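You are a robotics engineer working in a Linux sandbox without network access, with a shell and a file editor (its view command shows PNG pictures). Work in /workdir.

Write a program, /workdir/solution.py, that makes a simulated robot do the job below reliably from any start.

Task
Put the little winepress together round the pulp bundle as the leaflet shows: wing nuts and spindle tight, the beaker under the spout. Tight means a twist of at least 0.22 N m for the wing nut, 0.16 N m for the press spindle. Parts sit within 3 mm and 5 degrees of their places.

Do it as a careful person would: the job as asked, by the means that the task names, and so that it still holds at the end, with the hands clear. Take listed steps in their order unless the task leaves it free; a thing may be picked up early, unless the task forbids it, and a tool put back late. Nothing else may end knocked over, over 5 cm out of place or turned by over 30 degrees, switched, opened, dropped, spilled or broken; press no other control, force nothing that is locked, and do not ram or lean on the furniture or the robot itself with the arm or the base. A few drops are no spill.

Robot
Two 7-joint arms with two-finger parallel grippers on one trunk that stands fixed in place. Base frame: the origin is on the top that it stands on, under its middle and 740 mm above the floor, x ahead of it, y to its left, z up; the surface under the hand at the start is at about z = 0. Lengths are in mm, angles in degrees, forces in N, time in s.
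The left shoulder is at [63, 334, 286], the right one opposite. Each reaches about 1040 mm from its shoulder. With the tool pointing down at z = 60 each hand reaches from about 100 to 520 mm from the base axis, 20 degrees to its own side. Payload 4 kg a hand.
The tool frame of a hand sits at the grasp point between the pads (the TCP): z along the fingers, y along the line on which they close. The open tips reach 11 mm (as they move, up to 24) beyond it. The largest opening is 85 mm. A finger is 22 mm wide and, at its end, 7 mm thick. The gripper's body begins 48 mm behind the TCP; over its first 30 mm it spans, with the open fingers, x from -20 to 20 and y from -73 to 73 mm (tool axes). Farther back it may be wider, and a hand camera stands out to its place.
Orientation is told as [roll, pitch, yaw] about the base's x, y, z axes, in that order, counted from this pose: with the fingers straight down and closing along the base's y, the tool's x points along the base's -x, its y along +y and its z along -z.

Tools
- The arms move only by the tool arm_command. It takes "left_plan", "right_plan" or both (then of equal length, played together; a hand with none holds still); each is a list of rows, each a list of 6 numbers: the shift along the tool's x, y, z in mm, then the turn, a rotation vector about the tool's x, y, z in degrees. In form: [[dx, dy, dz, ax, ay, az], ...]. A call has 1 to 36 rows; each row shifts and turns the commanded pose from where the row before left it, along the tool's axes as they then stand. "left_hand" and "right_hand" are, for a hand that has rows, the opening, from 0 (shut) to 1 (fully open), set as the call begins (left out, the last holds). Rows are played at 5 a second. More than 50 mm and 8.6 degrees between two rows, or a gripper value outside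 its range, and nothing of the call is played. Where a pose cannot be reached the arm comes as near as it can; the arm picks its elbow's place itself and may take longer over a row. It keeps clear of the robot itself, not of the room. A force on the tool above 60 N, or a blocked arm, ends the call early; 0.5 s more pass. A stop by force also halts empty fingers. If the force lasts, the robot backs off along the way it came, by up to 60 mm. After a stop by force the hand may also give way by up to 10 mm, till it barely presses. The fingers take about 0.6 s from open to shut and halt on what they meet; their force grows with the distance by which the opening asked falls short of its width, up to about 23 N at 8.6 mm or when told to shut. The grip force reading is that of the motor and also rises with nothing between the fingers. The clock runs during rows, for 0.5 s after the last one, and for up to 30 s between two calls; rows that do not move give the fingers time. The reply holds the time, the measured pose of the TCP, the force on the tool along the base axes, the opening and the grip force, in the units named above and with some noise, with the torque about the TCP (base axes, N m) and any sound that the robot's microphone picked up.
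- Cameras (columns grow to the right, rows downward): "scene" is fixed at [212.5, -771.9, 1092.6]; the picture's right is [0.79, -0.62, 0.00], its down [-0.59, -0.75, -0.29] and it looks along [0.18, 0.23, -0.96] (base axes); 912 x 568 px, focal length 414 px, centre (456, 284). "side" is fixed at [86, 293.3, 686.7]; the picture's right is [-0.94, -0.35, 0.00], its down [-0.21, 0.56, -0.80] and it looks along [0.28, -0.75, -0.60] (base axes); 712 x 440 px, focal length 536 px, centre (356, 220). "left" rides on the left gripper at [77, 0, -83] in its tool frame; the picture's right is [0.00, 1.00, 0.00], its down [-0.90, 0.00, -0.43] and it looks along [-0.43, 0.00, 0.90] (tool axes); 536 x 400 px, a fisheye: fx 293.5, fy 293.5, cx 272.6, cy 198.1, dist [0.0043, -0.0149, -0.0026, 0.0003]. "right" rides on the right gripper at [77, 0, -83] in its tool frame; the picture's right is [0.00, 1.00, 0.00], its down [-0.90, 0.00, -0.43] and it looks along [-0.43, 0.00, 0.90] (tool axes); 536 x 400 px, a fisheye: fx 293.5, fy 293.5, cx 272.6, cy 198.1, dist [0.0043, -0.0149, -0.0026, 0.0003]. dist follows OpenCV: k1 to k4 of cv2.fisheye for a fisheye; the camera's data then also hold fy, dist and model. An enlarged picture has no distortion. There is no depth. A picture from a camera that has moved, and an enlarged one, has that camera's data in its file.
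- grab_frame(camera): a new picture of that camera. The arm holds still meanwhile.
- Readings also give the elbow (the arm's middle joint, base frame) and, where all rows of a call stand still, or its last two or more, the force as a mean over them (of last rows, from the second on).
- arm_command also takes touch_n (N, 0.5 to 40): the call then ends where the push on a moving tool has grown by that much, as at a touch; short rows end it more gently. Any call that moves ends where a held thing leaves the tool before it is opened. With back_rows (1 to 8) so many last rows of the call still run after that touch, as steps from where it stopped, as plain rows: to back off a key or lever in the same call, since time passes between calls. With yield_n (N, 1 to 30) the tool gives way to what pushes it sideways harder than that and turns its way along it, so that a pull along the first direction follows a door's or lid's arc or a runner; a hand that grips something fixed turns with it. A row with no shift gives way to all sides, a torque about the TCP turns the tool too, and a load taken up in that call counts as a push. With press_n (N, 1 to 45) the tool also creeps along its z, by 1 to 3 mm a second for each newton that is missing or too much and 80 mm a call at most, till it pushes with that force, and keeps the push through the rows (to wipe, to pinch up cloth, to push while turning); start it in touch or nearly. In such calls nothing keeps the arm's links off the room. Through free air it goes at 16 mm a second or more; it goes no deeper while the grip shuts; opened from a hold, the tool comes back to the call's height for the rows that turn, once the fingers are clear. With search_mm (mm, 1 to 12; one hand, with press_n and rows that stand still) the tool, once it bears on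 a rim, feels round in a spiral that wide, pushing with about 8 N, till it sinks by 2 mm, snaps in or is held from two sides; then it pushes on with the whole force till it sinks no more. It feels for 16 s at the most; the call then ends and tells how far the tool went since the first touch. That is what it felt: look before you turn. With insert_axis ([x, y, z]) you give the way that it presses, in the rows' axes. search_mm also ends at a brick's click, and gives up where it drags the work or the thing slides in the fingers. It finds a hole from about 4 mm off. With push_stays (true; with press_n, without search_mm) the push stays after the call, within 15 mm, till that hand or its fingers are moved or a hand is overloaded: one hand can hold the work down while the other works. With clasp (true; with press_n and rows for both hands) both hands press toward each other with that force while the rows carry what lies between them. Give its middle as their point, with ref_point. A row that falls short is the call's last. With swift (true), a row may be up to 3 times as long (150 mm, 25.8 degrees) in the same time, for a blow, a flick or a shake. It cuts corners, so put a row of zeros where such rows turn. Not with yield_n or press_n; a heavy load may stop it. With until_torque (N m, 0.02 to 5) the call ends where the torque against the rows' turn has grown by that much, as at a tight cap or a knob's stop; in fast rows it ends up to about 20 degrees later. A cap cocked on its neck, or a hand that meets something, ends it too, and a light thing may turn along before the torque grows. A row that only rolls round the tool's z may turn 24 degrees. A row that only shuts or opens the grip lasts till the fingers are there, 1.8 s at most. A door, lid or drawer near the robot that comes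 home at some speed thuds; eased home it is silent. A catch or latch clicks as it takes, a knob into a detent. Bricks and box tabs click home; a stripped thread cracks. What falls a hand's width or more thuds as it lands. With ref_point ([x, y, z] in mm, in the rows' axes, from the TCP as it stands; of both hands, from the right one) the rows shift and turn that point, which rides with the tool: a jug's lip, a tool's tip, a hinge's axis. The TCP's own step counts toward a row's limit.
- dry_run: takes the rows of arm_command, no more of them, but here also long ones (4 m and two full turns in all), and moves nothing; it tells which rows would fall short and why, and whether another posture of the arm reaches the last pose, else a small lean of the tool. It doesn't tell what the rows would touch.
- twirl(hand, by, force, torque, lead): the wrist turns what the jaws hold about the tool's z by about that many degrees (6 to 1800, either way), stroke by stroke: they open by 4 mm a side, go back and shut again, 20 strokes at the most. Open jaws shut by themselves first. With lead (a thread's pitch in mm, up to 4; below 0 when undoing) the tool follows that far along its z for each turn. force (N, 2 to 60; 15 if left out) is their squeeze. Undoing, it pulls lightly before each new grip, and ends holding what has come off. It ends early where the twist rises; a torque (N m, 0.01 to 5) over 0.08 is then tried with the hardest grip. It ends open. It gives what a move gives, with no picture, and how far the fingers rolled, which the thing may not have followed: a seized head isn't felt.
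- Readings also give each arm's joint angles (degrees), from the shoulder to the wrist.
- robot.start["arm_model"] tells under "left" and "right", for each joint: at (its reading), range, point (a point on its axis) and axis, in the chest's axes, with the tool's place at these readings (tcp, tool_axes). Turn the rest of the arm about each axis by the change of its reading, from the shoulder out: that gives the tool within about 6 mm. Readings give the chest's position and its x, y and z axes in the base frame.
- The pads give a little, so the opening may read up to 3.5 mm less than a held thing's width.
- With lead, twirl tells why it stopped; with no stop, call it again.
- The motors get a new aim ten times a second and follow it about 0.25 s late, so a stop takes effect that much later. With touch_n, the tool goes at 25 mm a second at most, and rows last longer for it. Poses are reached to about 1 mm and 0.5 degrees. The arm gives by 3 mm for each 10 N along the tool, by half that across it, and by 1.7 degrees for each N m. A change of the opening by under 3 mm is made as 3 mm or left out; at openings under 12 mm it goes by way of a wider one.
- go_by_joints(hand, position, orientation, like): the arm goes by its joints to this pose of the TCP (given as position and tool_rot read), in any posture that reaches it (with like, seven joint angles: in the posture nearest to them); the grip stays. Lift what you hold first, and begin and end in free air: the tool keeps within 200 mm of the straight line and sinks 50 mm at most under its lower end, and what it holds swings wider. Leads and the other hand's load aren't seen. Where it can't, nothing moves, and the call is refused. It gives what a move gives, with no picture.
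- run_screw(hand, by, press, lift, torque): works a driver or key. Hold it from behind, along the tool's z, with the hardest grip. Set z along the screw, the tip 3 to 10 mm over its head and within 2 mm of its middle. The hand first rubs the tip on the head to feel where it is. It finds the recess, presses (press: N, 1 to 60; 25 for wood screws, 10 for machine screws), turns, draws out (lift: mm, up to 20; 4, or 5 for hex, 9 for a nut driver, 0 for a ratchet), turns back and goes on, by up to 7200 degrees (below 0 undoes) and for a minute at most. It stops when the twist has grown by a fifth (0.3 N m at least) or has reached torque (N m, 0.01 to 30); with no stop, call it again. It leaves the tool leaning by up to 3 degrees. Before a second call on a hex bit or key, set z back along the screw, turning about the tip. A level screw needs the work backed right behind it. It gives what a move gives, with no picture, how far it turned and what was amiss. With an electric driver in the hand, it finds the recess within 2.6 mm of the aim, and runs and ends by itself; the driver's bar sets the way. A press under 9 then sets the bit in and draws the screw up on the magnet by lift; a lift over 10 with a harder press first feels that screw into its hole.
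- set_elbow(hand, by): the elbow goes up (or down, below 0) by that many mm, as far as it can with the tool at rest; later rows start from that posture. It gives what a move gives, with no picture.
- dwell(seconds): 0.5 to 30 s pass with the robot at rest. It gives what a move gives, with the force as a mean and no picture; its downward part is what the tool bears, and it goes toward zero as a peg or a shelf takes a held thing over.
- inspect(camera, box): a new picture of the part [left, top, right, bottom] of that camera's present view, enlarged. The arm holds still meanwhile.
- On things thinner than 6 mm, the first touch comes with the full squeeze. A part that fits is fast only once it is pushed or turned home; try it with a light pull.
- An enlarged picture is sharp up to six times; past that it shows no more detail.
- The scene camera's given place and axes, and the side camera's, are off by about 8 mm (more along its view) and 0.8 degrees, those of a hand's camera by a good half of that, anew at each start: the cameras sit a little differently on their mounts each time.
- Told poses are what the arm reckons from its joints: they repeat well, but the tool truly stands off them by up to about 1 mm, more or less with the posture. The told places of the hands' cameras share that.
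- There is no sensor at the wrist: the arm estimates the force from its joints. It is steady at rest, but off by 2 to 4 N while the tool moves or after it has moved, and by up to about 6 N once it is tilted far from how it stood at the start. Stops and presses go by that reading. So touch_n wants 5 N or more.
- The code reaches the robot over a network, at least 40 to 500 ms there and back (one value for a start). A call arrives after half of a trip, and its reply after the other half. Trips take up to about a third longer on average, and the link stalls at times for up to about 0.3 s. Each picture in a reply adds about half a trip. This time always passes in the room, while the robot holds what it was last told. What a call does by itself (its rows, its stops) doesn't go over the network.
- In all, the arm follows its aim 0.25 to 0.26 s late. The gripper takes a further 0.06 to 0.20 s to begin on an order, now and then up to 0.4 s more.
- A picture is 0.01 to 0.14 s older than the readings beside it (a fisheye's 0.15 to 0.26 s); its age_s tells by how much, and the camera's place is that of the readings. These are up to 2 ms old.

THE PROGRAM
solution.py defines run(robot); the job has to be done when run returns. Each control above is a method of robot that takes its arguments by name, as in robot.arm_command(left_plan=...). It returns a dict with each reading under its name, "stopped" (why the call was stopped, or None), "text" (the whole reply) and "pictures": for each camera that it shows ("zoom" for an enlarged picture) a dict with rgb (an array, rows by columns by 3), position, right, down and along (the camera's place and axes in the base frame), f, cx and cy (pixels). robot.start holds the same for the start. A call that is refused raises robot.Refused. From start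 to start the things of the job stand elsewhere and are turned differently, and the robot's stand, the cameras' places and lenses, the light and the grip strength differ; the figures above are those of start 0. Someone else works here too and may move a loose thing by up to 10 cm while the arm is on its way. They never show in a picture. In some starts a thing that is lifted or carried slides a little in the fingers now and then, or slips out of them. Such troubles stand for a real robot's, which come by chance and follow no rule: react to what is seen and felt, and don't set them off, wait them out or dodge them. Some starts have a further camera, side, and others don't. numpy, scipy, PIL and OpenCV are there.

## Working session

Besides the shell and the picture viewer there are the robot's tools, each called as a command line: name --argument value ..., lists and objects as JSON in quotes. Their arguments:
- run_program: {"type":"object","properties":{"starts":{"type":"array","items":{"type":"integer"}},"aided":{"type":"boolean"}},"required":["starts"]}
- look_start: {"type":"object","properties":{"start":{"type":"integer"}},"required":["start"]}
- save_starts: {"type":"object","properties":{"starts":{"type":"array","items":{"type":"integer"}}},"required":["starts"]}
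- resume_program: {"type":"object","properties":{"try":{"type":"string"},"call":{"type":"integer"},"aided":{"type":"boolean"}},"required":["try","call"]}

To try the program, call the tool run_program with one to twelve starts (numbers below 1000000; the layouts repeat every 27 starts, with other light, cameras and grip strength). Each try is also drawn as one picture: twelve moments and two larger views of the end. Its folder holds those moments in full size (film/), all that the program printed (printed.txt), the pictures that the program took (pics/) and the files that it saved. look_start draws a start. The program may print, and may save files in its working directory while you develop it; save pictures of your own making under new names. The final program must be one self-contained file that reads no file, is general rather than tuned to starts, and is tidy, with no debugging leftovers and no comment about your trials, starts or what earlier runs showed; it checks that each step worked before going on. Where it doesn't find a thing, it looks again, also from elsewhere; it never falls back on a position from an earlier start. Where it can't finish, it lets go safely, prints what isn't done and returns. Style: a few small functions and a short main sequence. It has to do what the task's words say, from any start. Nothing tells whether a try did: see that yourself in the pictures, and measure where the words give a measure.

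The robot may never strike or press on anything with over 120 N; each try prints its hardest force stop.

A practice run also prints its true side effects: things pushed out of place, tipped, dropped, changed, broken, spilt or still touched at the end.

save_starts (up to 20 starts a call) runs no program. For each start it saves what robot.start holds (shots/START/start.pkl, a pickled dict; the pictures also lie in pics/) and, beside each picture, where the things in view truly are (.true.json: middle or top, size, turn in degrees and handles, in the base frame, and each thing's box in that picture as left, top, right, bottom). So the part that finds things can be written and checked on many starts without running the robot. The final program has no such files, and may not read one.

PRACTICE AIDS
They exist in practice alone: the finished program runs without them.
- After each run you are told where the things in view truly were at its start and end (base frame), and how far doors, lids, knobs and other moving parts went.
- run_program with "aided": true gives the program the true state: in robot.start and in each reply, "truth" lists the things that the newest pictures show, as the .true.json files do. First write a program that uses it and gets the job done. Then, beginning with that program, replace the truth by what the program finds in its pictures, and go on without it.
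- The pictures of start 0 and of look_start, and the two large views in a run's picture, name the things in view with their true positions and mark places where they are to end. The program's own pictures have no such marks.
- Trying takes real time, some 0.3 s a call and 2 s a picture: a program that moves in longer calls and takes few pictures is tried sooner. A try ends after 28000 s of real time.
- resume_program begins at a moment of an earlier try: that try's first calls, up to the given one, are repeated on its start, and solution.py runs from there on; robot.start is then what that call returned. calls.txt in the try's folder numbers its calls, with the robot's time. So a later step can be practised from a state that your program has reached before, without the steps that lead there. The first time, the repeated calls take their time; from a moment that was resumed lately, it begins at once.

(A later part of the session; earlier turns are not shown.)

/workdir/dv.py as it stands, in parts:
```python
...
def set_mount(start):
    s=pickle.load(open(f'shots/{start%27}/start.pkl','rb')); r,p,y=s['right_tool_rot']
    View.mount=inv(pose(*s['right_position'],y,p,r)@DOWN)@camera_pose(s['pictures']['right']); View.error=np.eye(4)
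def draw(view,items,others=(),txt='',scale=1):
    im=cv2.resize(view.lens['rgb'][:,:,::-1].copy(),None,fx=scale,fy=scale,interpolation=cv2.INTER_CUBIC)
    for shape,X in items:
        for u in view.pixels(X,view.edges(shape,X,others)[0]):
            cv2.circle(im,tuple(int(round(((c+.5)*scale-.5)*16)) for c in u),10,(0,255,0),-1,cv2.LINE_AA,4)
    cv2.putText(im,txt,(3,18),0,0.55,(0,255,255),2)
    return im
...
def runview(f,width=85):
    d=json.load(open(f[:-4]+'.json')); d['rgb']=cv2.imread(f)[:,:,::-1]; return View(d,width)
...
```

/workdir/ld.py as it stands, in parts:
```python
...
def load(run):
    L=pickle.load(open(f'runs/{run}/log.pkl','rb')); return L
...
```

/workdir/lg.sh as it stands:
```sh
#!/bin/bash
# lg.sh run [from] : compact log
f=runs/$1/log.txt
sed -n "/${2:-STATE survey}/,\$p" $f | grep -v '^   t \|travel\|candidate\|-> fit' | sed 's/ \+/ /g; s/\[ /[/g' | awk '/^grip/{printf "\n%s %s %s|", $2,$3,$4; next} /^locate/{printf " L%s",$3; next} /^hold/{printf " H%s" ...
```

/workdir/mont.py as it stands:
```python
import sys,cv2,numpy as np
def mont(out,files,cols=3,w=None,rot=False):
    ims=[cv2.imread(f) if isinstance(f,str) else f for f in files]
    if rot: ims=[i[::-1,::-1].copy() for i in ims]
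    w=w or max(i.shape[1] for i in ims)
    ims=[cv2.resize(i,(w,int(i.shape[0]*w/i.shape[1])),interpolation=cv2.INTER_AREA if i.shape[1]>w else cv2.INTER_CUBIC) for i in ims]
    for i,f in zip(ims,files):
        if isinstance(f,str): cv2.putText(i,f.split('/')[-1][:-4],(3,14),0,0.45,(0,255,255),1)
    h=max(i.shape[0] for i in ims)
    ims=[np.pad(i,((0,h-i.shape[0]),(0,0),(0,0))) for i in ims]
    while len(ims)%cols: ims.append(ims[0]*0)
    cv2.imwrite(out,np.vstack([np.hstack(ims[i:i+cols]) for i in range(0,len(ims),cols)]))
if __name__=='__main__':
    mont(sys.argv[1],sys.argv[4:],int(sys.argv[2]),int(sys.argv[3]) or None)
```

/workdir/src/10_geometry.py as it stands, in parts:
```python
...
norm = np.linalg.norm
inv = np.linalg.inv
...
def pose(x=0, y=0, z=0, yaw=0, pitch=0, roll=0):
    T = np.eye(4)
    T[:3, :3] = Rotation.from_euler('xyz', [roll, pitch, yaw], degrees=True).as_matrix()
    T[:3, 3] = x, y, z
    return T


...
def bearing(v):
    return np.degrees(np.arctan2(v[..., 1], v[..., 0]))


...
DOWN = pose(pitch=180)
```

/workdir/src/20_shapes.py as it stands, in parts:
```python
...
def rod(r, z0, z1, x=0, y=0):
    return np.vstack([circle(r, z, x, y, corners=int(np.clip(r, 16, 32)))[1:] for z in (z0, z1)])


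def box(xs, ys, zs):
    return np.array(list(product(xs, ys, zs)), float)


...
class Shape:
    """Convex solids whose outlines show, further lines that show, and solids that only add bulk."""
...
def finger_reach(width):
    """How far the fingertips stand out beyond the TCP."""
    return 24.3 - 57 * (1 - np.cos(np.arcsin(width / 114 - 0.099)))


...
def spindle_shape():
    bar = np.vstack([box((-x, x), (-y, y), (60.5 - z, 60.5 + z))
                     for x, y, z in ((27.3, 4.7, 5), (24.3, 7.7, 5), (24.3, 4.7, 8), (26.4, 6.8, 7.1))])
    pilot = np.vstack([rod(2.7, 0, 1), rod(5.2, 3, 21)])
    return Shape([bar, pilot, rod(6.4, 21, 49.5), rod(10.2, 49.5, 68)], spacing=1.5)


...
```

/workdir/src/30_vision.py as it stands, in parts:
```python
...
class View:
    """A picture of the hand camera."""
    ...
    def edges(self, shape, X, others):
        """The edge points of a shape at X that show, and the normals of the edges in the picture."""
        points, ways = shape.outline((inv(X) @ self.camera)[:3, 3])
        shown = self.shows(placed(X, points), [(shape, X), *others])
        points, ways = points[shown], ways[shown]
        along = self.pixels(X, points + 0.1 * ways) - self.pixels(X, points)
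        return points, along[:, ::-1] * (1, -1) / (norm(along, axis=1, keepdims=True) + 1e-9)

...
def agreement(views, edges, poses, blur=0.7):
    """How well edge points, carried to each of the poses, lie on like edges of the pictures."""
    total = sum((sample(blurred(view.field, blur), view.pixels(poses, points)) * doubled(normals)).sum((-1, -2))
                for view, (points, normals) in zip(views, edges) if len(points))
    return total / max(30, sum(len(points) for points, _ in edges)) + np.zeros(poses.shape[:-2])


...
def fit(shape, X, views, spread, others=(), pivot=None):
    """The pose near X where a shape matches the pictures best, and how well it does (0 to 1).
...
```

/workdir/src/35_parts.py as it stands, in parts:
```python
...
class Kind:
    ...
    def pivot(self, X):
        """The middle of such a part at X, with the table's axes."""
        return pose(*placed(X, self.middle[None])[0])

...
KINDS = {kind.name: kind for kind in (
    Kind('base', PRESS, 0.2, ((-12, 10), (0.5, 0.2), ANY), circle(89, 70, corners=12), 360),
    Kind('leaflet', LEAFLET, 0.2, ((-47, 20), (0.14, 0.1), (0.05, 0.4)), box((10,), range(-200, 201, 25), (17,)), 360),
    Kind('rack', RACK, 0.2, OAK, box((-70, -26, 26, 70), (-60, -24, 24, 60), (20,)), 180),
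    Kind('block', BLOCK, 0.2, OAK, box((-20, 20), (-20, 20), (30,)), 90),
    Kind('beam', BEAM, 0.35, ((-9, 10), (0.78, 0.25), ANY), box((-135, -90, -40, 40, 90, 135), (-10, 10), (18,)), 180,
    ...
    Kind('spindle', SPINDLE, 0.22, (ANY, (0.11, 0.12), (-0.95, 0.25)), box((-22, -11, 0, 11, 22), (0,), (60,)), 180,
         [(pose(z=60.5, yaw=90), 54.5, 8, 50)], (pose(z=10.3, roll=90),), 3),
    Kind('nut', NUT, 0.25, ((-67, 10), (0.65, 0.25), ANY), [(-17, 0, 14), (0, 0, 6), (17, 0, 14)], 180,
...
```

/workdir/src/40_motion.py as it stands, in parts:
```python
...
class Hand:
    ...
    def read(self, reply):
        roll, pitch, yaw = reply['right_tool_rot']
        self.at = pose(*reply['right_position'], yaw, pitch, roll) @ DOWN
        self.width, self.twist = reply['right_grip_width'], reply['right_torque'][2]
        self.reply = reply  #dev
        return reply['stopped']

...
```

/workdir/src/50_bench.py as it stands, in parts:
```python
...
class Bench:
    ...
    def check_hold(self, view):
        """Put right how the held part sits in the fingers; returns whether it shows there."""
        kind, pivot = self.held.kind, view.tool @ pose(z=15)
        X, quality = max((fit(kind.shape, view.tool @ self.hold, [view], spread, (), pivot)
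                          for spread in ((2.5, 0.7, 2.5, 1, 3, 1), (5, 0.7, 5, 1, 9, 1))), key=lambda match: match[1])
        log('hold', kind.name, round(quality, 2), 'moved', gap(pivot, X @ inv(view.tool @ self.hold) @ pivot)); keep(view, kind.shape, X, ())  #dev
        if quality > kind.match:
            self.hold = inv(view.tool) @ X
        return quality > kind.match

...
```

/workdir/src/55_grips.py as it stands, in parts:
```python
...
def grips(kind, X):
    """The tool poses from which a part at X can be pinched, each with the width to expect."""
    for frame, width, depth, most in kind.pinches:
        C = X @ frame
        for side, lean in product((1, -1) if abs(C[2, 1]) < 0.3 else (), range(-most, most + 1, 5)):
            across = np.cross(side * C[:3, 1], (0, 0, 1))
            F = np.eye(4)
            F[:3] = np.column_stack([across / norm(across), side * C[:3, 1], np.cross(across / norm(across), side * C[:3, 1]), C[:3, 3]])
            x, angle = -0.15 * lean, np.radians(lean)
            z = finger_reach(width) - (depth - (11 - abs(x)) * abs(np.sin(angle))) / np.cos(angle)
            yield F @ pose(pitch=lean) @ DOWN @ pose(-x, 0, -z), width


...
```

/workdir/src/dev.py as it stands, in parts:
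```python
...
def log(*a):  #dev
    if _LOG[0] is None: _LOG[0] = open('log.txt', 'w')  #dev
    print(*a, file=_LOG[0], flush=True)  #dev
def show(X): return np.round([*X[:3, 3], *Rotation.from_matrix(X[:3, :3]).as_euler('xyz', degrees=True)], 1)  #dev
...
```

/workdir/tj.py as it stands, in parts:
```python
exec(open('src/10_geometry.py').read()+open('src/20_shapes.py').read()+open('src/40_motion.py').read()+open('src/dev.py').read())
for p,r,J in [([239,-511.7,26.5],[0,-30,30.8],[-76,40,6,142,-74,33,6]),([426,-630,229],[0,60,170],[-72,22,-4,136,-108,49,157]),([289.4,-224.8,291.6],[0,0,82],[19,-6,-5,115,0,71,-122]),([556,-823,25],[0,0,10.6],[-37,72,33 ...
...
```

View /workdir/my/m.png

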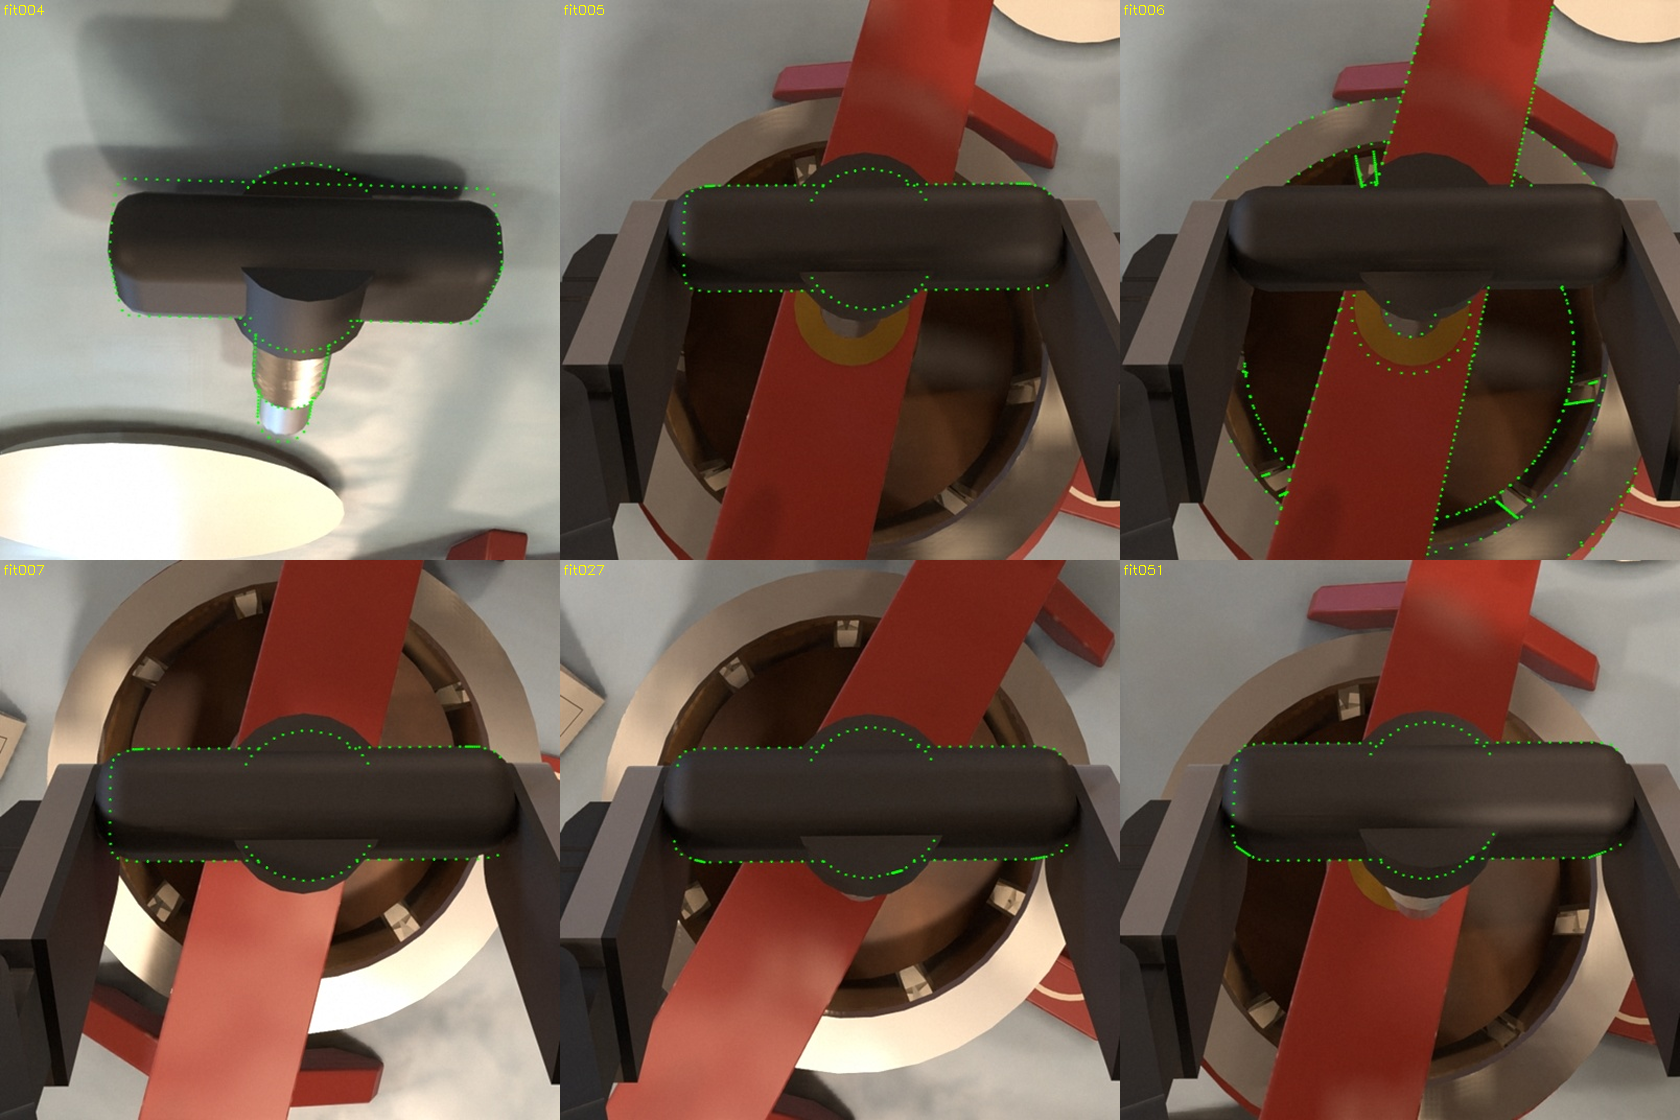

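```bash
cd /workdir && cat > tsp.py <<'E'
exec(open('dv.py').read())
def st(run,tag): return pickle.load(open(f'runs/{run}/state_{tag}.pkl','rb'))
import os
print([f for f in os.listdir('runs/022_start27') if 'state' in f],[f for f in os.listdir('runs/023_start28') if 'state' in f])
e27=st('017_start27','survey'); e28=st('023_start28','tightnut0')
def V(f,e,w=85):
    View.mount=e[2]; v=runview(f,w); v.told=v.told@e[1]; return v
View.error=np.eye(4)
f19=sorted(glob.glob('runs/019_start27/pics/*_zoom.png'))[1:]
v410=V('runs/023_start28/pics/410_zoom.png',e28); v417=V('runs/023_start28/pics/417_zoom.png',e28,55.9)
v501=V('runs/022_start27/pics/501_zoom.png',e27); v508=V('runs/022_start27/pics/508_zoom.png',e27,55.9)
v514=V('runs/022_start27/pics/514_zoom.png',e27); v517=V('runs/022_start27/pics/517_zoom.png',e27)
v19=[V(f,e27) for f in f19[7:10]]
def sh(p):
    L,z0,z1,t,rh,zh,rt,zt,rp,c,cone=p
    bar=np.vstack([box((-L,L),(c-t,t-c),(z0+c,z1-c)),box((c-L,L-c),(-t,t),(z0+c,z1-c)),box((c-L,L-c),(c-t,t-c),(z0,z1)),box((.3*c-L,L-.3*c),(.3*c-t,t-.3*c),(z0+.3*c,z1-.3*c))])
    return Shape([bar,np.vstack([rod(rp-2.5,0,1),rod(rp,cone,zt)]),rod(rt,zt,zh),rod(rh,zh,z1)],spacing=1.5)
pickle.dump(0,open('/tmp/x','wb'))
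if __name__=='__main__':
    for l in open('runs/023_start28/log.txt').read().split('\n')[73:90]: print(l[:200])
    for l in [l for l in open('runs/022_start27/log.txt').read().split('\n')]:
        if 'spindle' in l: print(l[:200])
E
python3 tsp.py
```

```text
['state_nut1.pkl', 'state_tight1.pkl', 'state_tight0.pkl', 'state_beaker.pkl', 'state_spindle.pkl', 'state_pressed.pkl'] ['state_tightnut0.pkl']
locate spindle 0.26 [ 250.  -760.5   13.1   92.1   -0.1  -69.1] moved [ 0.9  5.5 -0.5  3.1 -1.3 -0.6]
     -> fit004
grip spindle direct 2.57 [ 189.4 -783.7   24.8   -0.2  -45.    21.1] 54.5
   t 832.1 3 {'right_hand': 0.8764705882352941} [ 189.2 -783.5   79.7   -0.1  -45.    20.8] err [-0.2 -1.4  0.4 -0.1 -0.  -0.1] F [-0.9, -1.7, -2.0] Tz 0.09 w 74.4 J [-125, 66, -52, 86, 5, 59, -73] 
   t 835.5 6 {'touch_n': 10} [ 189.9 -783.7   24.7   -0.1  -45.    20.8] err [-0.6 -1.8  0.8 -0.1 -0.  -0.1] F [-1.0, -0.8, 0.7] Tz 0.07 w 74.4 J [-124, 71, -49, 86, 7, 55, -71] 
   t 837.6 1 {'right_hand': 0.0} [ 189.7 -783.8   25.2   -0.2  -45.    20.9] err [-0.8 -1.8  0.3 -0.1 -0.  -0.2] F [-1.4, -0.9, 0.7] Tz 0.08 w 55.9 J [-124, 71, -49, 86, 7, 55, -71] 
   t 840.1 7  [ 189.3 -784.4   75.5   -0.2  -44.9   20.9] err [-0.5 -2.3 -0.3 -0.1  0.1 -0.2] F [-1.6, -0.5, -3.7] Tz -0.02 w 55.9 J [-125, 66, -52, 86, 5, 59, -73] 
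  travel [ 399.5 -503.   278.2   -0.4   47.1  105.4] cost 25 25 top 290.0
   t 847.0 25  [ 398.  -503.   277.7   -0.5   47.1  105.9] err [-0.6  1.4  0.1  0.5 -0.  -0.3] F [-1.2, 0.1, -1.6] Tz 0.37 w 55.9 J [-142, -9, -142, 126, 57, 50, -115] 
hold spindle 0.35 moved [-2.9  0.3  7.7  0.5 16.4 -0. ]
     -> fit005
press 0.36 moved [ 0.4  0.8  0.  -0.   0.   0.1]
     -> fit006
   t 850.2 3  [ 402.1 -505.1  288.9   -0.1   30.8  105.3] err [-0.5  0.5  0.5  0.4  0.1 -0.2] F [-0.5, -1.7, -2.2] Tz 0.24 w 55.9 J [-151, -5, -140, 114, 31, 51, -81] 
   t 852.9 6 {'touch_n': 8} [ 401.8 -505.6  256.8   -0.1   30.8  105.3] err [  9.    0.9 -14.7   0.4   0.1  -0.2] F [-0.3, -0.5, 1.3] Tz 0.15 w 55.9 J [-151, -8, -137, 118, 31, 44, -83] stopped in row
put spindle short by [  7.   -0.4 -10.7   0.1   0.1   0.2] 12.8
   t 854.5 3  [ 401.8 -504.8  289.7   -0.2   30.8  105.3] err [-0.4  0.7 -0.5  0.5  0.1 -0.2] F [-0.3, -0.8, -3.2] Tz 0.09 w 55.9 J [-148, -5, -136, 114, 31, 51, -81] 
grip spindle direct 3.18 [ 386.7 -741.    22.7   -1.5   30.  -175. ] 54.5
locate spindle 0.38 [ 448.8 -729.6   10.3   91.6    2.8  -82.6] moved [-4.8 -1.9  1.  -2.4  1.5 -1.6]
grip spindle direct 2.84 [ 385.5 -738.4   23.4   -3.2   30.  -174.3] 54.5
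hold spindle 0.36 moved [-0.3  0.3 -0.9 -0.1 -1.   0.4]
put spindle short by [-1.4  0.8 -1.1  0.3 -0.1  0.3] 1.8
locate spindle 0.48 [ 436.9 -510.   169.2    2.1    0.6  108.4] moved [-0.1  3.8  0.2  2.2  0.6 -0.2]
offset spindle [-2.1 -0.4  0.1] 2.2
STATE spindle t 894.4
locate spindle 0.32 [ 437.6 -511.3  169.8    1.7    1.6  109.6] moved [-1.5 -0.2  0.6 -0.5  1.   1.2]
locate spindle 0.19 [ 435.8 -508.9  163.4   -5.4    2.   -86.6] moved [-2.5 -1.7 -6.4 -5.4  1.9  1.9]
```

```bash
cd /workdir && cat > tsp2.py <<'E'
exec(open('tsp.py').read().split("if __name__")[0])
K=KINDS['spindle']
p0=np.array([27.8,53,68.5,6.5,10.7,49.5,6.4,21,5.2,3,3.])
X410=pose(250,-760.5,10.7,-69.1,0,90)
grip=pose(189.7,-783.8,25.2,20.9,-45,-0.2)@DOWN
X417=v417.tool@inv(grip)@X410
X501=pose(448.8,-729.6,10.7,-82.6,0,90)
g2=pose(385.5,-738.4,23.4,-174.3,30,-3.2)@DOWN
X508=v508.tool@inv(g2)@X501
X514=pose(436.9,-510,169.2,108.4)
groups=[[[v410],X410,(3,3,.5,.5,.5,2)],[[v417],X417,(2,2,2,1,1,1)],[[v501]+v19,X501,(2,2,.5,.5,.5,2)],[[v508],X508,(2,2,2,1,1,1)],[[v514,v517],X514,(2,2,2,1,1,2)]]
groups[2][0]=v19
groups.append([[v501],X501,(2,2,.5,.5,.5,2)])
def score(S,blur): return sum(float(agreement(g[0],[v.edges(S,g[1],()) for v in g[0]],g[1],blur)) for g in groups)
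p=p0.copy()
for rnd,(blur,sc) in enumerate(((3,1),(2,.5),(1.5,.3),(1,.2),(1,.15))):
    S=sh(p)
    for g in groups:
        X,q=fit(S,g[1],g[0],np.array(g[2])*(1 if rnd<2 else .4),(),K.pivot(g[1])); g[1]=X; print(show(X),round(q,2))
    best=score(S,blur)
    for it in range(2):
      for i in range(len(p)):
        for s in (1,-1):
            while True:
                q=p.copy(); q[i]+=s*sc/(1+it)
                try: v=score(sh(q),blur)
                except Exception: v=-1
                if v>best: best,p=v,q
                else: break
    print(blur,round(best,3),p.round(2).tolist())
ims=[draw(v,[(sh(p),g[1])]) for g in groups for v in g[0][:1]]
cv2.imwrite('my/m.png',np.vstack([np.hstack([cv2.resize(i,(480,480)) for i in ims[k:k+3]]) for k in (0,3)]))
E
time python3 tsp2.py
```

```text
['state_nut1.pkl', 'state_tight1.pkl', 'state_tight0.pkl', 'state_beaker.pkl', 'state_spindle.pkl', 'state_pressed.pkl'] ['state_tightnut0.pkl']
[ 251.4 -759.8   11.9   90.7    0.1  -69. ] 0.32
[ 403.6 -518.7  215.2   -2.5   -0.6   15.8] 0.31
[ 448.4 -730.3   11.5   90.7   -0.   -83.7] 0.21
[ 436.9 -509.   215.5   -2.6    0.2  111.7] 0.29
[ 437.6 -508.5  169.6   -0.4   -0.1  109.1] 0.34
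[ 448.6 -730.3   10.3   90.6    0.   -83.2] 0.34
3 1.172 [27.3, 52.5, 68.5, 6.5, 10.7, 49.5, 6.4, 21.0, 5.2, 3.0, 4.5]
[ 249.9 -760.4   12.3   90.1   -0.1  -68.9] 0.38
[ 403.1 -517.   213.4   -0.3   -0.7   16.5] 0.31
[ 448.5 -730.8   11.3   90.5    0.5  -84. ] 0.23
[ 436.6 -509.   215.4   -2.5   -0.1  111.8] 0.31
[ 437.1 -509.   170.     0.3    0.3  109.1] 0.38
[ 448.5 -730.2   10.2   90.8    0.2  -82.7] 0.33
2 1.431 [27.05, 52.5, 68.5, 6.5, 10.7, 49.5, 6.4, 21.0, 5.2, 2.75, 4.5]
[ 249.6 -760.5   12.3   90.    -0.   -68.9] 0.38
[ 402.8 -516.7  213.1    0.    -0.5   16.5] 0.33
[ 448.4 -730.3   11.4   90.8    0.5  -83.5] 0.24
[ 436.4 -509.1  215.3   -2.5   -0.1  111.8] 0.31
[ 436.7 -509.   170.1    0.5    0.1  109.2] 0.37
[ 448.5 -730.2   10.2   90.8    0.3  -82.6] 0.33
1.5 1.618 [27.05, 52.5, 68.5, 6.5, 10.7, 49.5, 6.55, 21.0, 5.2, 2.75, 3.9]
[ 249.4 -760.6   12.2   89.8    0.   -68.9] 0.39
[ 402.6 -516.5  212.8    0.4   -0.4   16.5] 0.33
[ 448.4 -730.4   11.7   91.     0.5  -83.5] 0.24
[ 435.9 -509.3  215.2   -2.3   -0.1  111.8] 0.32
[ 436.7 -509.   170.1    0.5    0.   109.3] 0.38
[ 448.5 -730.2   10.2   90.8    0.3  -82.6] 0.33
1 1.852 [27.15, 52.5, 68.5, 6.5, 10.7, 49.5, 6.75, 21.2, 5.2, 2.75, 3.9]
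[ 249.6 -760.5   12.    89.7    0.   -68.9] 0.42
[ 402.4 -516.3  212.6    0.7   -0.3   16.5] 0.34
[ 448.5 -730.4   11.8   91.1    0.6  -83.5] 0.24
[ 436.2 -509.2  215.3   -2.2   -0.2  111.8] 0.33
[ 436.7 -509.   170.     0.6    0.   109.3] 0.38
[ 448.5 -730.2   10.1   90.7    0.4  -82.7] 0.32
1 1.88 [27.15, 52.5, 68.5, 6.58, 10.7, 49.5, 6.75, 21.12, 5.2, 2.75, 3.68]
real	0m18.525s
user	0m18.006s
sys	0m0.218s
```

View /workdir/my/m.png

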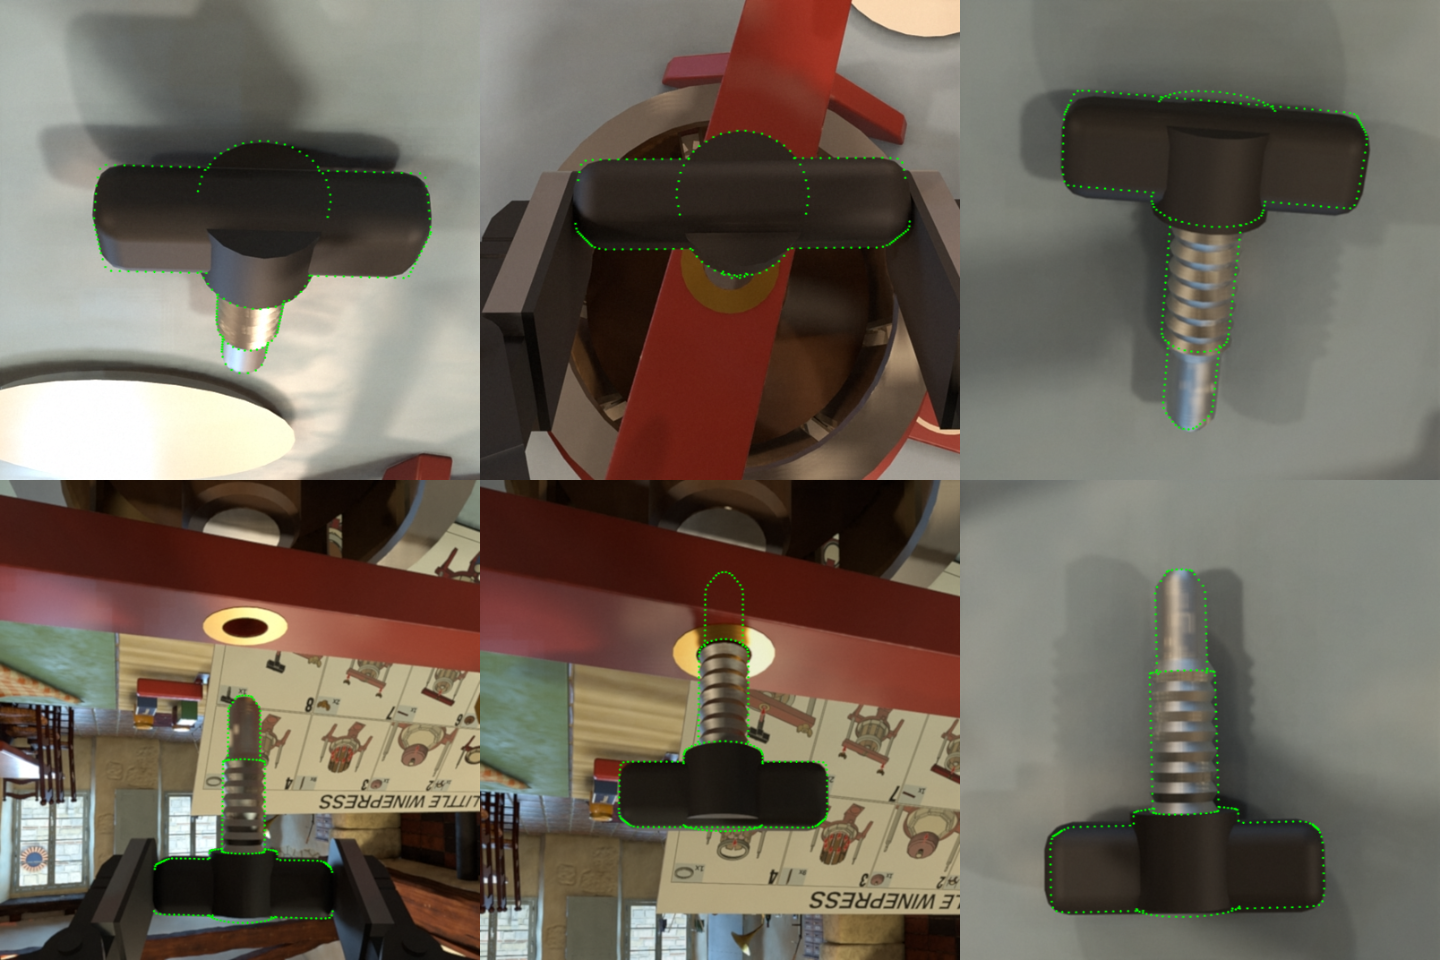

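```bash
cd /workdir && python3 - <<'E'
import re
def sub(f,a,b):
    s=open(f).read(); assert a in s,(f,a); open(f,'w').write(s.replace(a,b))
sub('src/20_shapes.py',"((27.3, 4.7, 5), (24.3, 7.7, 5), (24.3, 4.7, 8), (26.4, 6.8, 7.1))","((27.6, 3.8, 5.2), (24.8, 6.6, 5.2), (24.8, 3.8, 8), (26.8, 5.8, 7.2))")
sub('src/20_shapes.py',"rod(5.2, 3, 21)","rod(5.2, 3.7, 21)")
sub('src/20_shapes.py',"rod(6.4, 21, 49.5), rod(10.2, 49.5, 68)","rod(6.7, 21, 49.5), rod(10.9, 49.5, 67.5)")
sub('src/35_parts.py',"54.5, 8, 50)], (pose(z=10.3, roll=90),), 3)","56, 8, 50)], (pose(z=11, roll=90),), 2)")
sub('src/55_grips.py','''    for frame, width, depth, most in kind.pinches:
        C = X @ frame
        for side, lean in product((1, -1) if abs(C[2, 1]) < 0.3 else (), range(-most, most + 1, 5)):
            across = np.cross(side * C[:3, 1], (0, 0, 1))
            F = np.eye(4)
            F[:3] = np.column_stack([across / norm(across), side * C[:3, 1], np.cross(across / norm(across), side * C[:3, 1]), C[:3, 3]])
            x, angle = -0.15 * lean, np.radians(lean)
            z = finger_reach(width) - (depth - (11 - abs(x)) * abs(np.sin(angle))) / np.cos(angle)
            yield F @ pose(pitch=lean) @ DOWN @ pose(-x, 0, -z), width
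''','''    slender = np.ptp(kind.shape.skin, axis=0).argmax() == 2
    for frame, width, depth, most in kind.pinches:
        C = X @ frame
        for side, lean in product((1, -1) if abs(C[2, 1]) < 0.3 else (), range(-most, most + 1, 5)):
            closing = side * C[:3, 1]
            level = pose(*C[:3, 3], bearing(closing) - 90, 0, np.degrees(np.arcsin(closing[2])))
            x, angle = -0.15 * lean, np.radians(lean)
            z = finger_reach(width) - (depth - (11 - abs(x)) * abs(np.sin(angle))) / np.cos(angle)
            T = level @ pose(pitch=lean) @ DOWN @ pose(-x, 0, -z)
            sight = (C - T @ View.mount)[:3, 3]
            if not slender or abs(sight @ X[:3, 2]) < 0.95 * norm(sight):  # seen end on, its tilt would not show
                yield T, width
''')
sub('src/50_bench.py','''        X, quality = max((fit(kind.shape, view.tool @ self.hold, [view], spread, (), pivot)
                          for spread in ((2.5, 0.7, 2.5, 1, 3, 1), (5, 0.7, 5, 1, 9, 1))), key=lambda match: match[1])
''','''        kept, slid = (fit(kind.shape, view.tool @ self.hold, [view], spread, (), pivot)
                      for spread in ((2.5, 0.7, 2.5, 1, 3, 1), (5, 0.7, 5, 1, 9, 1)))
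        log('holds', round(kept[1], 2), round(slid[1], 2))  #dev
        X, quality = slid if slid[1] > 1.15 * kept[1] else kept
''')
E
python3 - <<'E'
import os; os.chdir('/workdir')
exec(open('dv.py').read())
set_mount(0)
for name,X in (('spindle',pose(300,-500,11,20,0,90)),('spindle',pose(300,-500,5)),('stave',pose(300,-500,5,30))):
    G=list(grips(KINDS[name],X)); print(name,len(G),[show(T@DOWN).tolist() for T,w in G[:40:5]])
E
sed -i 's|/^hold/{|/^holds/{printf " (%s %s)",$2,$3; next} /^hold /{|' lg.sh; python3 build.py
```

```text
spindle 36 [[322.0, -560.4, 25.5, 0.0, -35.0, 110.0], [321.0, -557.6, 24.3, 0.0, -10.0, 110.0], [320.2, -555.5, 24.9, 0.0, 15.0, 110.0], [319.3, -553.0, 25.2, 0.0, 40.0, 110.0], [319.8, -554.4, 25.5, -0.0, -25.0, -70.0], [320.7, -556.9, 22.7, -0.0, 0.0, -70.0], [321.6, -559.3, 25.5, -0.0, 25.0, -70.0], [322.0, -560.6, 24.1, -0.0, 50.0, -70.0]]
spindle 30 [[300.0, -504.0, 78.6, -0.0, -50.0, 90.0], [300.0, -502.6, 80.0, -0.0, -25.0, 90.0], [300.0, -500.0, 77.2, 0.0, -0.0, 90.0], [300.0, -496.0, 78.6, 0.0, -50.0, -90.0], [300.0, -497.4, 80.0, 0.0, -25.0, -90.0], [300.0, -500.0, 77.2, 0.0, -0.0, -90.0]]
stave 56 [[295.3, -502.7, 104.0, 0.0, -45.0, 30.0], [297.5, -501.4, 105.6, 0.0, -20.0, 30.0], [300.5, -499.7, 104.2, 0.0, 5.0, 30.0], [304.6, -497.3, 104.7, 0.0, -40.0, -150.0], [301.8, -499.0, 105.3, -0.0, -15.0, -150.0], [298.9, -500.6, 104.8, 0.0, 10.0, -150.0], [305.0, -508.7, 110.3, -0.0, -40.0, 120.0], [301.7, -503.0, 110.7, 0.0, -15.0, 120.0]]
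1252 lines
```

run_program --starts '[39,40,46,41]'

```text
start 39: the program ran to its end; ended at 990 s after 618 calls; force stops 0; side effects: none; picture: runs/024_start39/film.png
truly, at the start (base frame, mm): winepress base middle [333.0, -469.0, 101.0], turned -88.0 degrees; oak stave middle [186.0, -156.0, 52.0], turned -91.0 degrees; oak stave middle [185.0, -208.0, 52.0], turned -91.0 degrees; oak stave middle [184.0, -260.0, 52.0], turned -91.0 degrees; oak stave middle [234.0, -157.0, 52.0], turned -91.0 degrees; oak stave middle [233.0, -209.0, 52.0], turned -91.0 degrees; oak stave middle [232.0, -261.0, 52.0], turned -91.0 degrees; oak stave middle [282.0, -157.0, 52.0], turned -91.0 degrees; oak stave middle [281.0, -209.0, 52.0], turned -91.0 degrees; oak stave middle [280.0, -261.0, 52.0], turned -91.0 degrees; tied pulp bundle middle [115.0, -568.0, 28.0], turned -178.0 degrees; steel hoop middle [411.0, -192.0, 10.0], turned -111.0 degrees; wooden follower middle [198.0, -890.0, 22.0], turned 139.0 degrees; crossbeam middle [501.0, -791.0, 9.0], turned -115.0 degrees; juice beaker middle [382.0, -736.0, 19.0], turned 77.0 degrees; wing nut middle [579.0, -447.0, 10.0], turned -136.0 degrees
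truly, at the end (base frame, mm): winepress base middle [332.0, -469.0, 101.0], turned -88.0 degrees; oak stave middle [332.0, -521.0, 105.0], turned 152.0 degrees; oak stave middle [368.0, -410.0, 105.0], turned 172.0 degrees; oak stave middle [372.0, -527.0, 105.0], turned -168.0 degrees; oak stave middle [419.0, -466.0, 105.0], turned -88.0 degrees; oak stave middle [328.0, -418.0, 105.0], turned -149.0 degrees; oak stave middle [407.0, -505.0, 105.0], turned -128.0 degrees; oak stave middle [404.0, -429.0, 105.0], turned -49.0 degrees; oak stave middle [305.0, -491.0, 105.0], turned -68.0 degrees; oak stave middle [303.0, -450.0, 105.0], turned -107.0 degrees; tied pulp bundle middle [360.0, -468.0, 106.0], turned -131.0 degrees; steel hoop middle [361.0, -468.0, 146.0], turned -172.0 degrees; wooden follower middle [360.0, -469.0, 136.0], turned -169.0 degrees; crossbeam middle [360.0, -467.0, 181.0], turned -88.0 degrees; juice beaker middle [382.0, -736.0, 19.0], turned 77.0 degrees; wing nut middle [346.0, -357.0, 202.0], turned -100.0 degrees
Stopped: the nut is not to be seen. Not done: wing nuts, tightening the wing nuts, spindle, tightening the spindle, beaker

start 40: the program ran to its end; ended at 582 s after 269 calls; force stops 0; side effects: none; picture: runs/024_start40/film.png
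truly, at the start (base frame, mm): winepress base middle [412.0, -395.0, 101.0], turned -90.0 degrees; oak stave middle [153.0, -142.0, 52.0], turned -93.0 degrees; oak stave middle [150.0, -194.0, 52.0], turned -93.0 degrees; oak stave middle [147.0, -246.0, 52.0], turned -93.0 degrees; oak stave middle [201.0, -145.0, 52.0], turned -93.0 degrees; oak stave middle [198.0, -197.0, 52.0], turned -93.0 degrees; oak stave middle [195.0, -249.0, 52.0], turned -93.0 degrees; oak stave middle [249.0, -148.0, 52.0], turned -93.0 degrees; oak stave middle [246.0, -200.0, 52.0], turned -93.0 degrees; oak stave middle [243.0, -252.0, 52.0], turned -93.0 degrees; tied pulp bundle middle [134.0, -632.0, 32.0], turned 38.0 degrees; steel hoop middle [387.0, -106.0, 10.0], turned -104.0 degrees; wooden follower middle [225.0, -828.0, 22.0], turned -78.0 degrees; crossbeam middle [433.0, -744.0, 9.0], turned -90.0 degrees; juice beaker middle [180.0, -401.0, 19.0], turned -148.0 degrees; wing nut middle [137.0, -535.0, 10.0], turned 179.0 degrees
truly, at the end (base frame, mm): winepress base middle [412.0, -395.0, 101.0], turned -90.0 degrees; oak stave middle [152.0, -143.0, 52.0], turned -93.0 degrees; oak stave middle [409.0, -343.0, 105.0], turned -150.0 degrees; oak stave middle [383.0, -415.0, 105.0], turned -69.0 degrees; oak stave middle [200.0, -145.0, 52.0], turned -94.0 degrees; oak stave middle [409.0, -446.0, 105.0], turned 150.0 degrees; oak stave middle [383.0, -374.0, 105.0], turned 70.0 degrees; oak stave middle [248.0, -148.0, 52.0], turned -94.0 degrees; oak stave middle [245.0, -200.0, 52.0], turned -93.0 degrees; oak stave middle [484.0, -356.0, 105.0], turned -49.0 degrees; tied pulp bundle middle [437.0, -395.0, 106.0], turned 113.0 degrees; steel hoop middle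 [387.0, -106.0, 10.0], turned -104.0 degrees; wooden follower middle [225.0, -828.0, 22.0], turned -78.0 degrees; crossbeam middle [433.0, -744.0, 9.0], turned -90.0 degrees; juice beaker middle [180.0, -401.0, 19.0], turned -148.0 degrees; wing nut middle [137.0, -535.0, 10.0], turned 179.0 degrees
Stopped: the stave does not go into its place. Not done: staves, hoop, follower, crossbeam, wing nuts, tightening the wing nuts, spindle, tightening the spindle, beaker

start 46: the program ran to its end; ended at 503 s after 289 calls; force stops 0; side effects: none; picture: runs/024_start46/film.png
truly, at the start (base frame, mm): winepress base middle [366.0, -515.0, 101.0], turned -89.0 degrees; oak stave middle [192.0, -171.0, 52.0], turned -108.0 degrees; oak stave middle [177.0, -220.0, 52.0], turned -108.0 degrees; oak stave middle [161.0, -270.0, 52.0], turned -108.0 degrees; oak stave middle [238.0, -185.0, 52.0], turned -108.0 degrees; oak stave middle [223.0, -235.0, 52.0], turned -108.0 degrees; oak stave middle [207.0, -284.0, 52.0], turned -108.0 degrees; oak stave middle [284.0, -200.0, 52.0], turned -108.0 degrees; oak stave middle [268.0, -249.0, 52.0], turned -108.0 degrees; oak stave middle [253.0, -299.0, 52.0], turned -108.0 degrees; tied pulp bundle middle [111.0, -526.0, 28.0], turned -140.0 degrees; steel hoop middle [438.0, -201.0, 10.0], turned -11.0 degrees; wooden follower middle [256.0, -902.0, 22.0], turned -91.0 degrees; crossbeam middle [440.0, -836.0, 9.0], turned -92.0 degrees; juice beaker middle [173.0, -663.0, 19.0], turned 96.0 degrees; wing nut middle [96.0, -843.0, 10.0], turned 19.0 degrees
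truly, at the end (base frame, mm): winepress base middle [366.0, -514.0, 101.0], turned -89.0 degrees; oak stave middle [364.0, -566.0, 105.0], turned 151.0 degrees; oak stave middle [402.0, -455.0, 105.0], turned 170.0 degrees; oak stave middle [404.0, -573.0, 105.0], turned -170.0 degrees; oak stave middle [438.0, -475.0, 105.0], turned 131.0 degrees; oak stave middle [363.0, -463.0, 105.0], turned -150.0 degrees; oak stave middle [439.0, -552.0, 105.0], turned -130.0 degrees; oak stave middle [337.0, -535.0, 105.0], turned 110.0 degrees; oak stave middle [337.0, -494.0, 105.0], turned -110.0 degrees; oak stave middle [452.0, -513.0, 105.0], turned -90.0 degrees; tied pulp bundle middle [391.0, -513.0, 106.0], turned -95.0 degrees; steel hoop middle [394.0, -514.0, 146.0], turned -55.0 degrees; wooden follower middle [393.0, -514.0, 136.0], turned -46.0 degrees; crossbeam middle [394.0, -515.0, 181.0], turned -89.0 degrees; juice beaker middle [173.0, -663.0, 19.0], turned 96.0 degrees; wing nut middle [94.0, -842.0, 9.0], turned 19.0 degrees
Stopped: it found no way there; nothing moved. Not done: wing nuts, tightening the wing nuts, spindle, tightening the spindle, beaker

start 41: the program ran to its end; ended at 498 s after 312 calls; force stops 0; side effects: none; picture: runs/024_start41/film.png
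truly, at the start (base frame, mm): winepress base middle [225.0, -89.0, 101.0], turned -170.0 degrees; oak stave middle [188.0, 248.0, 52.0], turned -97.0 degrees; oak stave middle [182.0, 196.0, 52.0], turned -97.0 degrees; oak stave middle [175.0, 145.0, 52.0], turned -97.0 degrees; oak stave middle [236.0, 242.0, 52.0], turned -97.0 degrees; oak stave middle [229.0, 191.0, 52.0], turned -97.0 degrees; oak stave middle [223.0, 139.0, 52.0], turned -97.0 degrees; oak stave middle [283.0, 236.0, 52.0], turned -97.0 degrees; oak stave middle [277.0, 185.0, 52.0], turned -97.0 degrees; oak stave middle [271.0, 133.0, 52.0], turned -97.0 degrees; tied pulp bundle middle [306.0, -355.0, 34.0], turned -94.0 degrees; steel hoop middle [423.0, 239.0, 10.0], turned 70.0 degrees; wooden follower middle [266.0, -515.0, 22.0], turned -85.0 degrees; crossbeam middle [607.0, -298.0, 9.0], turned 0.0 degrees; juice beaker middle [127.0, -503.0, 19.0], turned 59.0 degrees; wing nut middle [484.0, -63.0, 10.0], turned -4.0 degrees
truly, at the end (base frame, mm): winepress base middle [225.0, -90.0, 101.0], turned -170.0 degrees; oak stave middle [200.0, -168.0, 105.0], turned 149.0 degrees; oak stave middle [200.0, -64.0, 105.0], turned -150.0 degrees; oak stave middle [173.0, -95.0, 105.0], turned -110.0 degrees; oak stave middle [289.0, -117.0, 105.0], turned -91.0 degrees; oak stave middle [275.0, -78.0, 105.0], turned -50.0 degrees; oak stave middle [275.0, -155.0, 105.0], turned -130.0 degrees; oak stave middle [173.0, -137.0, 105.0], turned -70.0 degrees; oak stave middle [240.0, -58.0, 105.0], turned 170.0 degrees; oak stave middle [239.0, -175.0, 105.0], turned -171.0 degrees; tied pulp bundle middle [231.0, -118.0, 106.0], turned -39.0 degrees; steel hoop middle [229.0,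 -116.0, 146.0], turned 64.0 degrees; wooden follower middle [230.0, -117.0, 136.0], turned 0.0 degrees; crossbeam middle [230.0, -117.0, 181.0], turned 10.0 degrees; juice beaker middle [127.0, -503.0, 19.0], turned 59.0 degrees; wing nut middle [487.0, -66.0, 9.0], turned -4.0 degrees
Stopped: the nut has slipped. Not done: wing nuts, tightening the wing nuts, spindle, tightening the spindle, beaker
```

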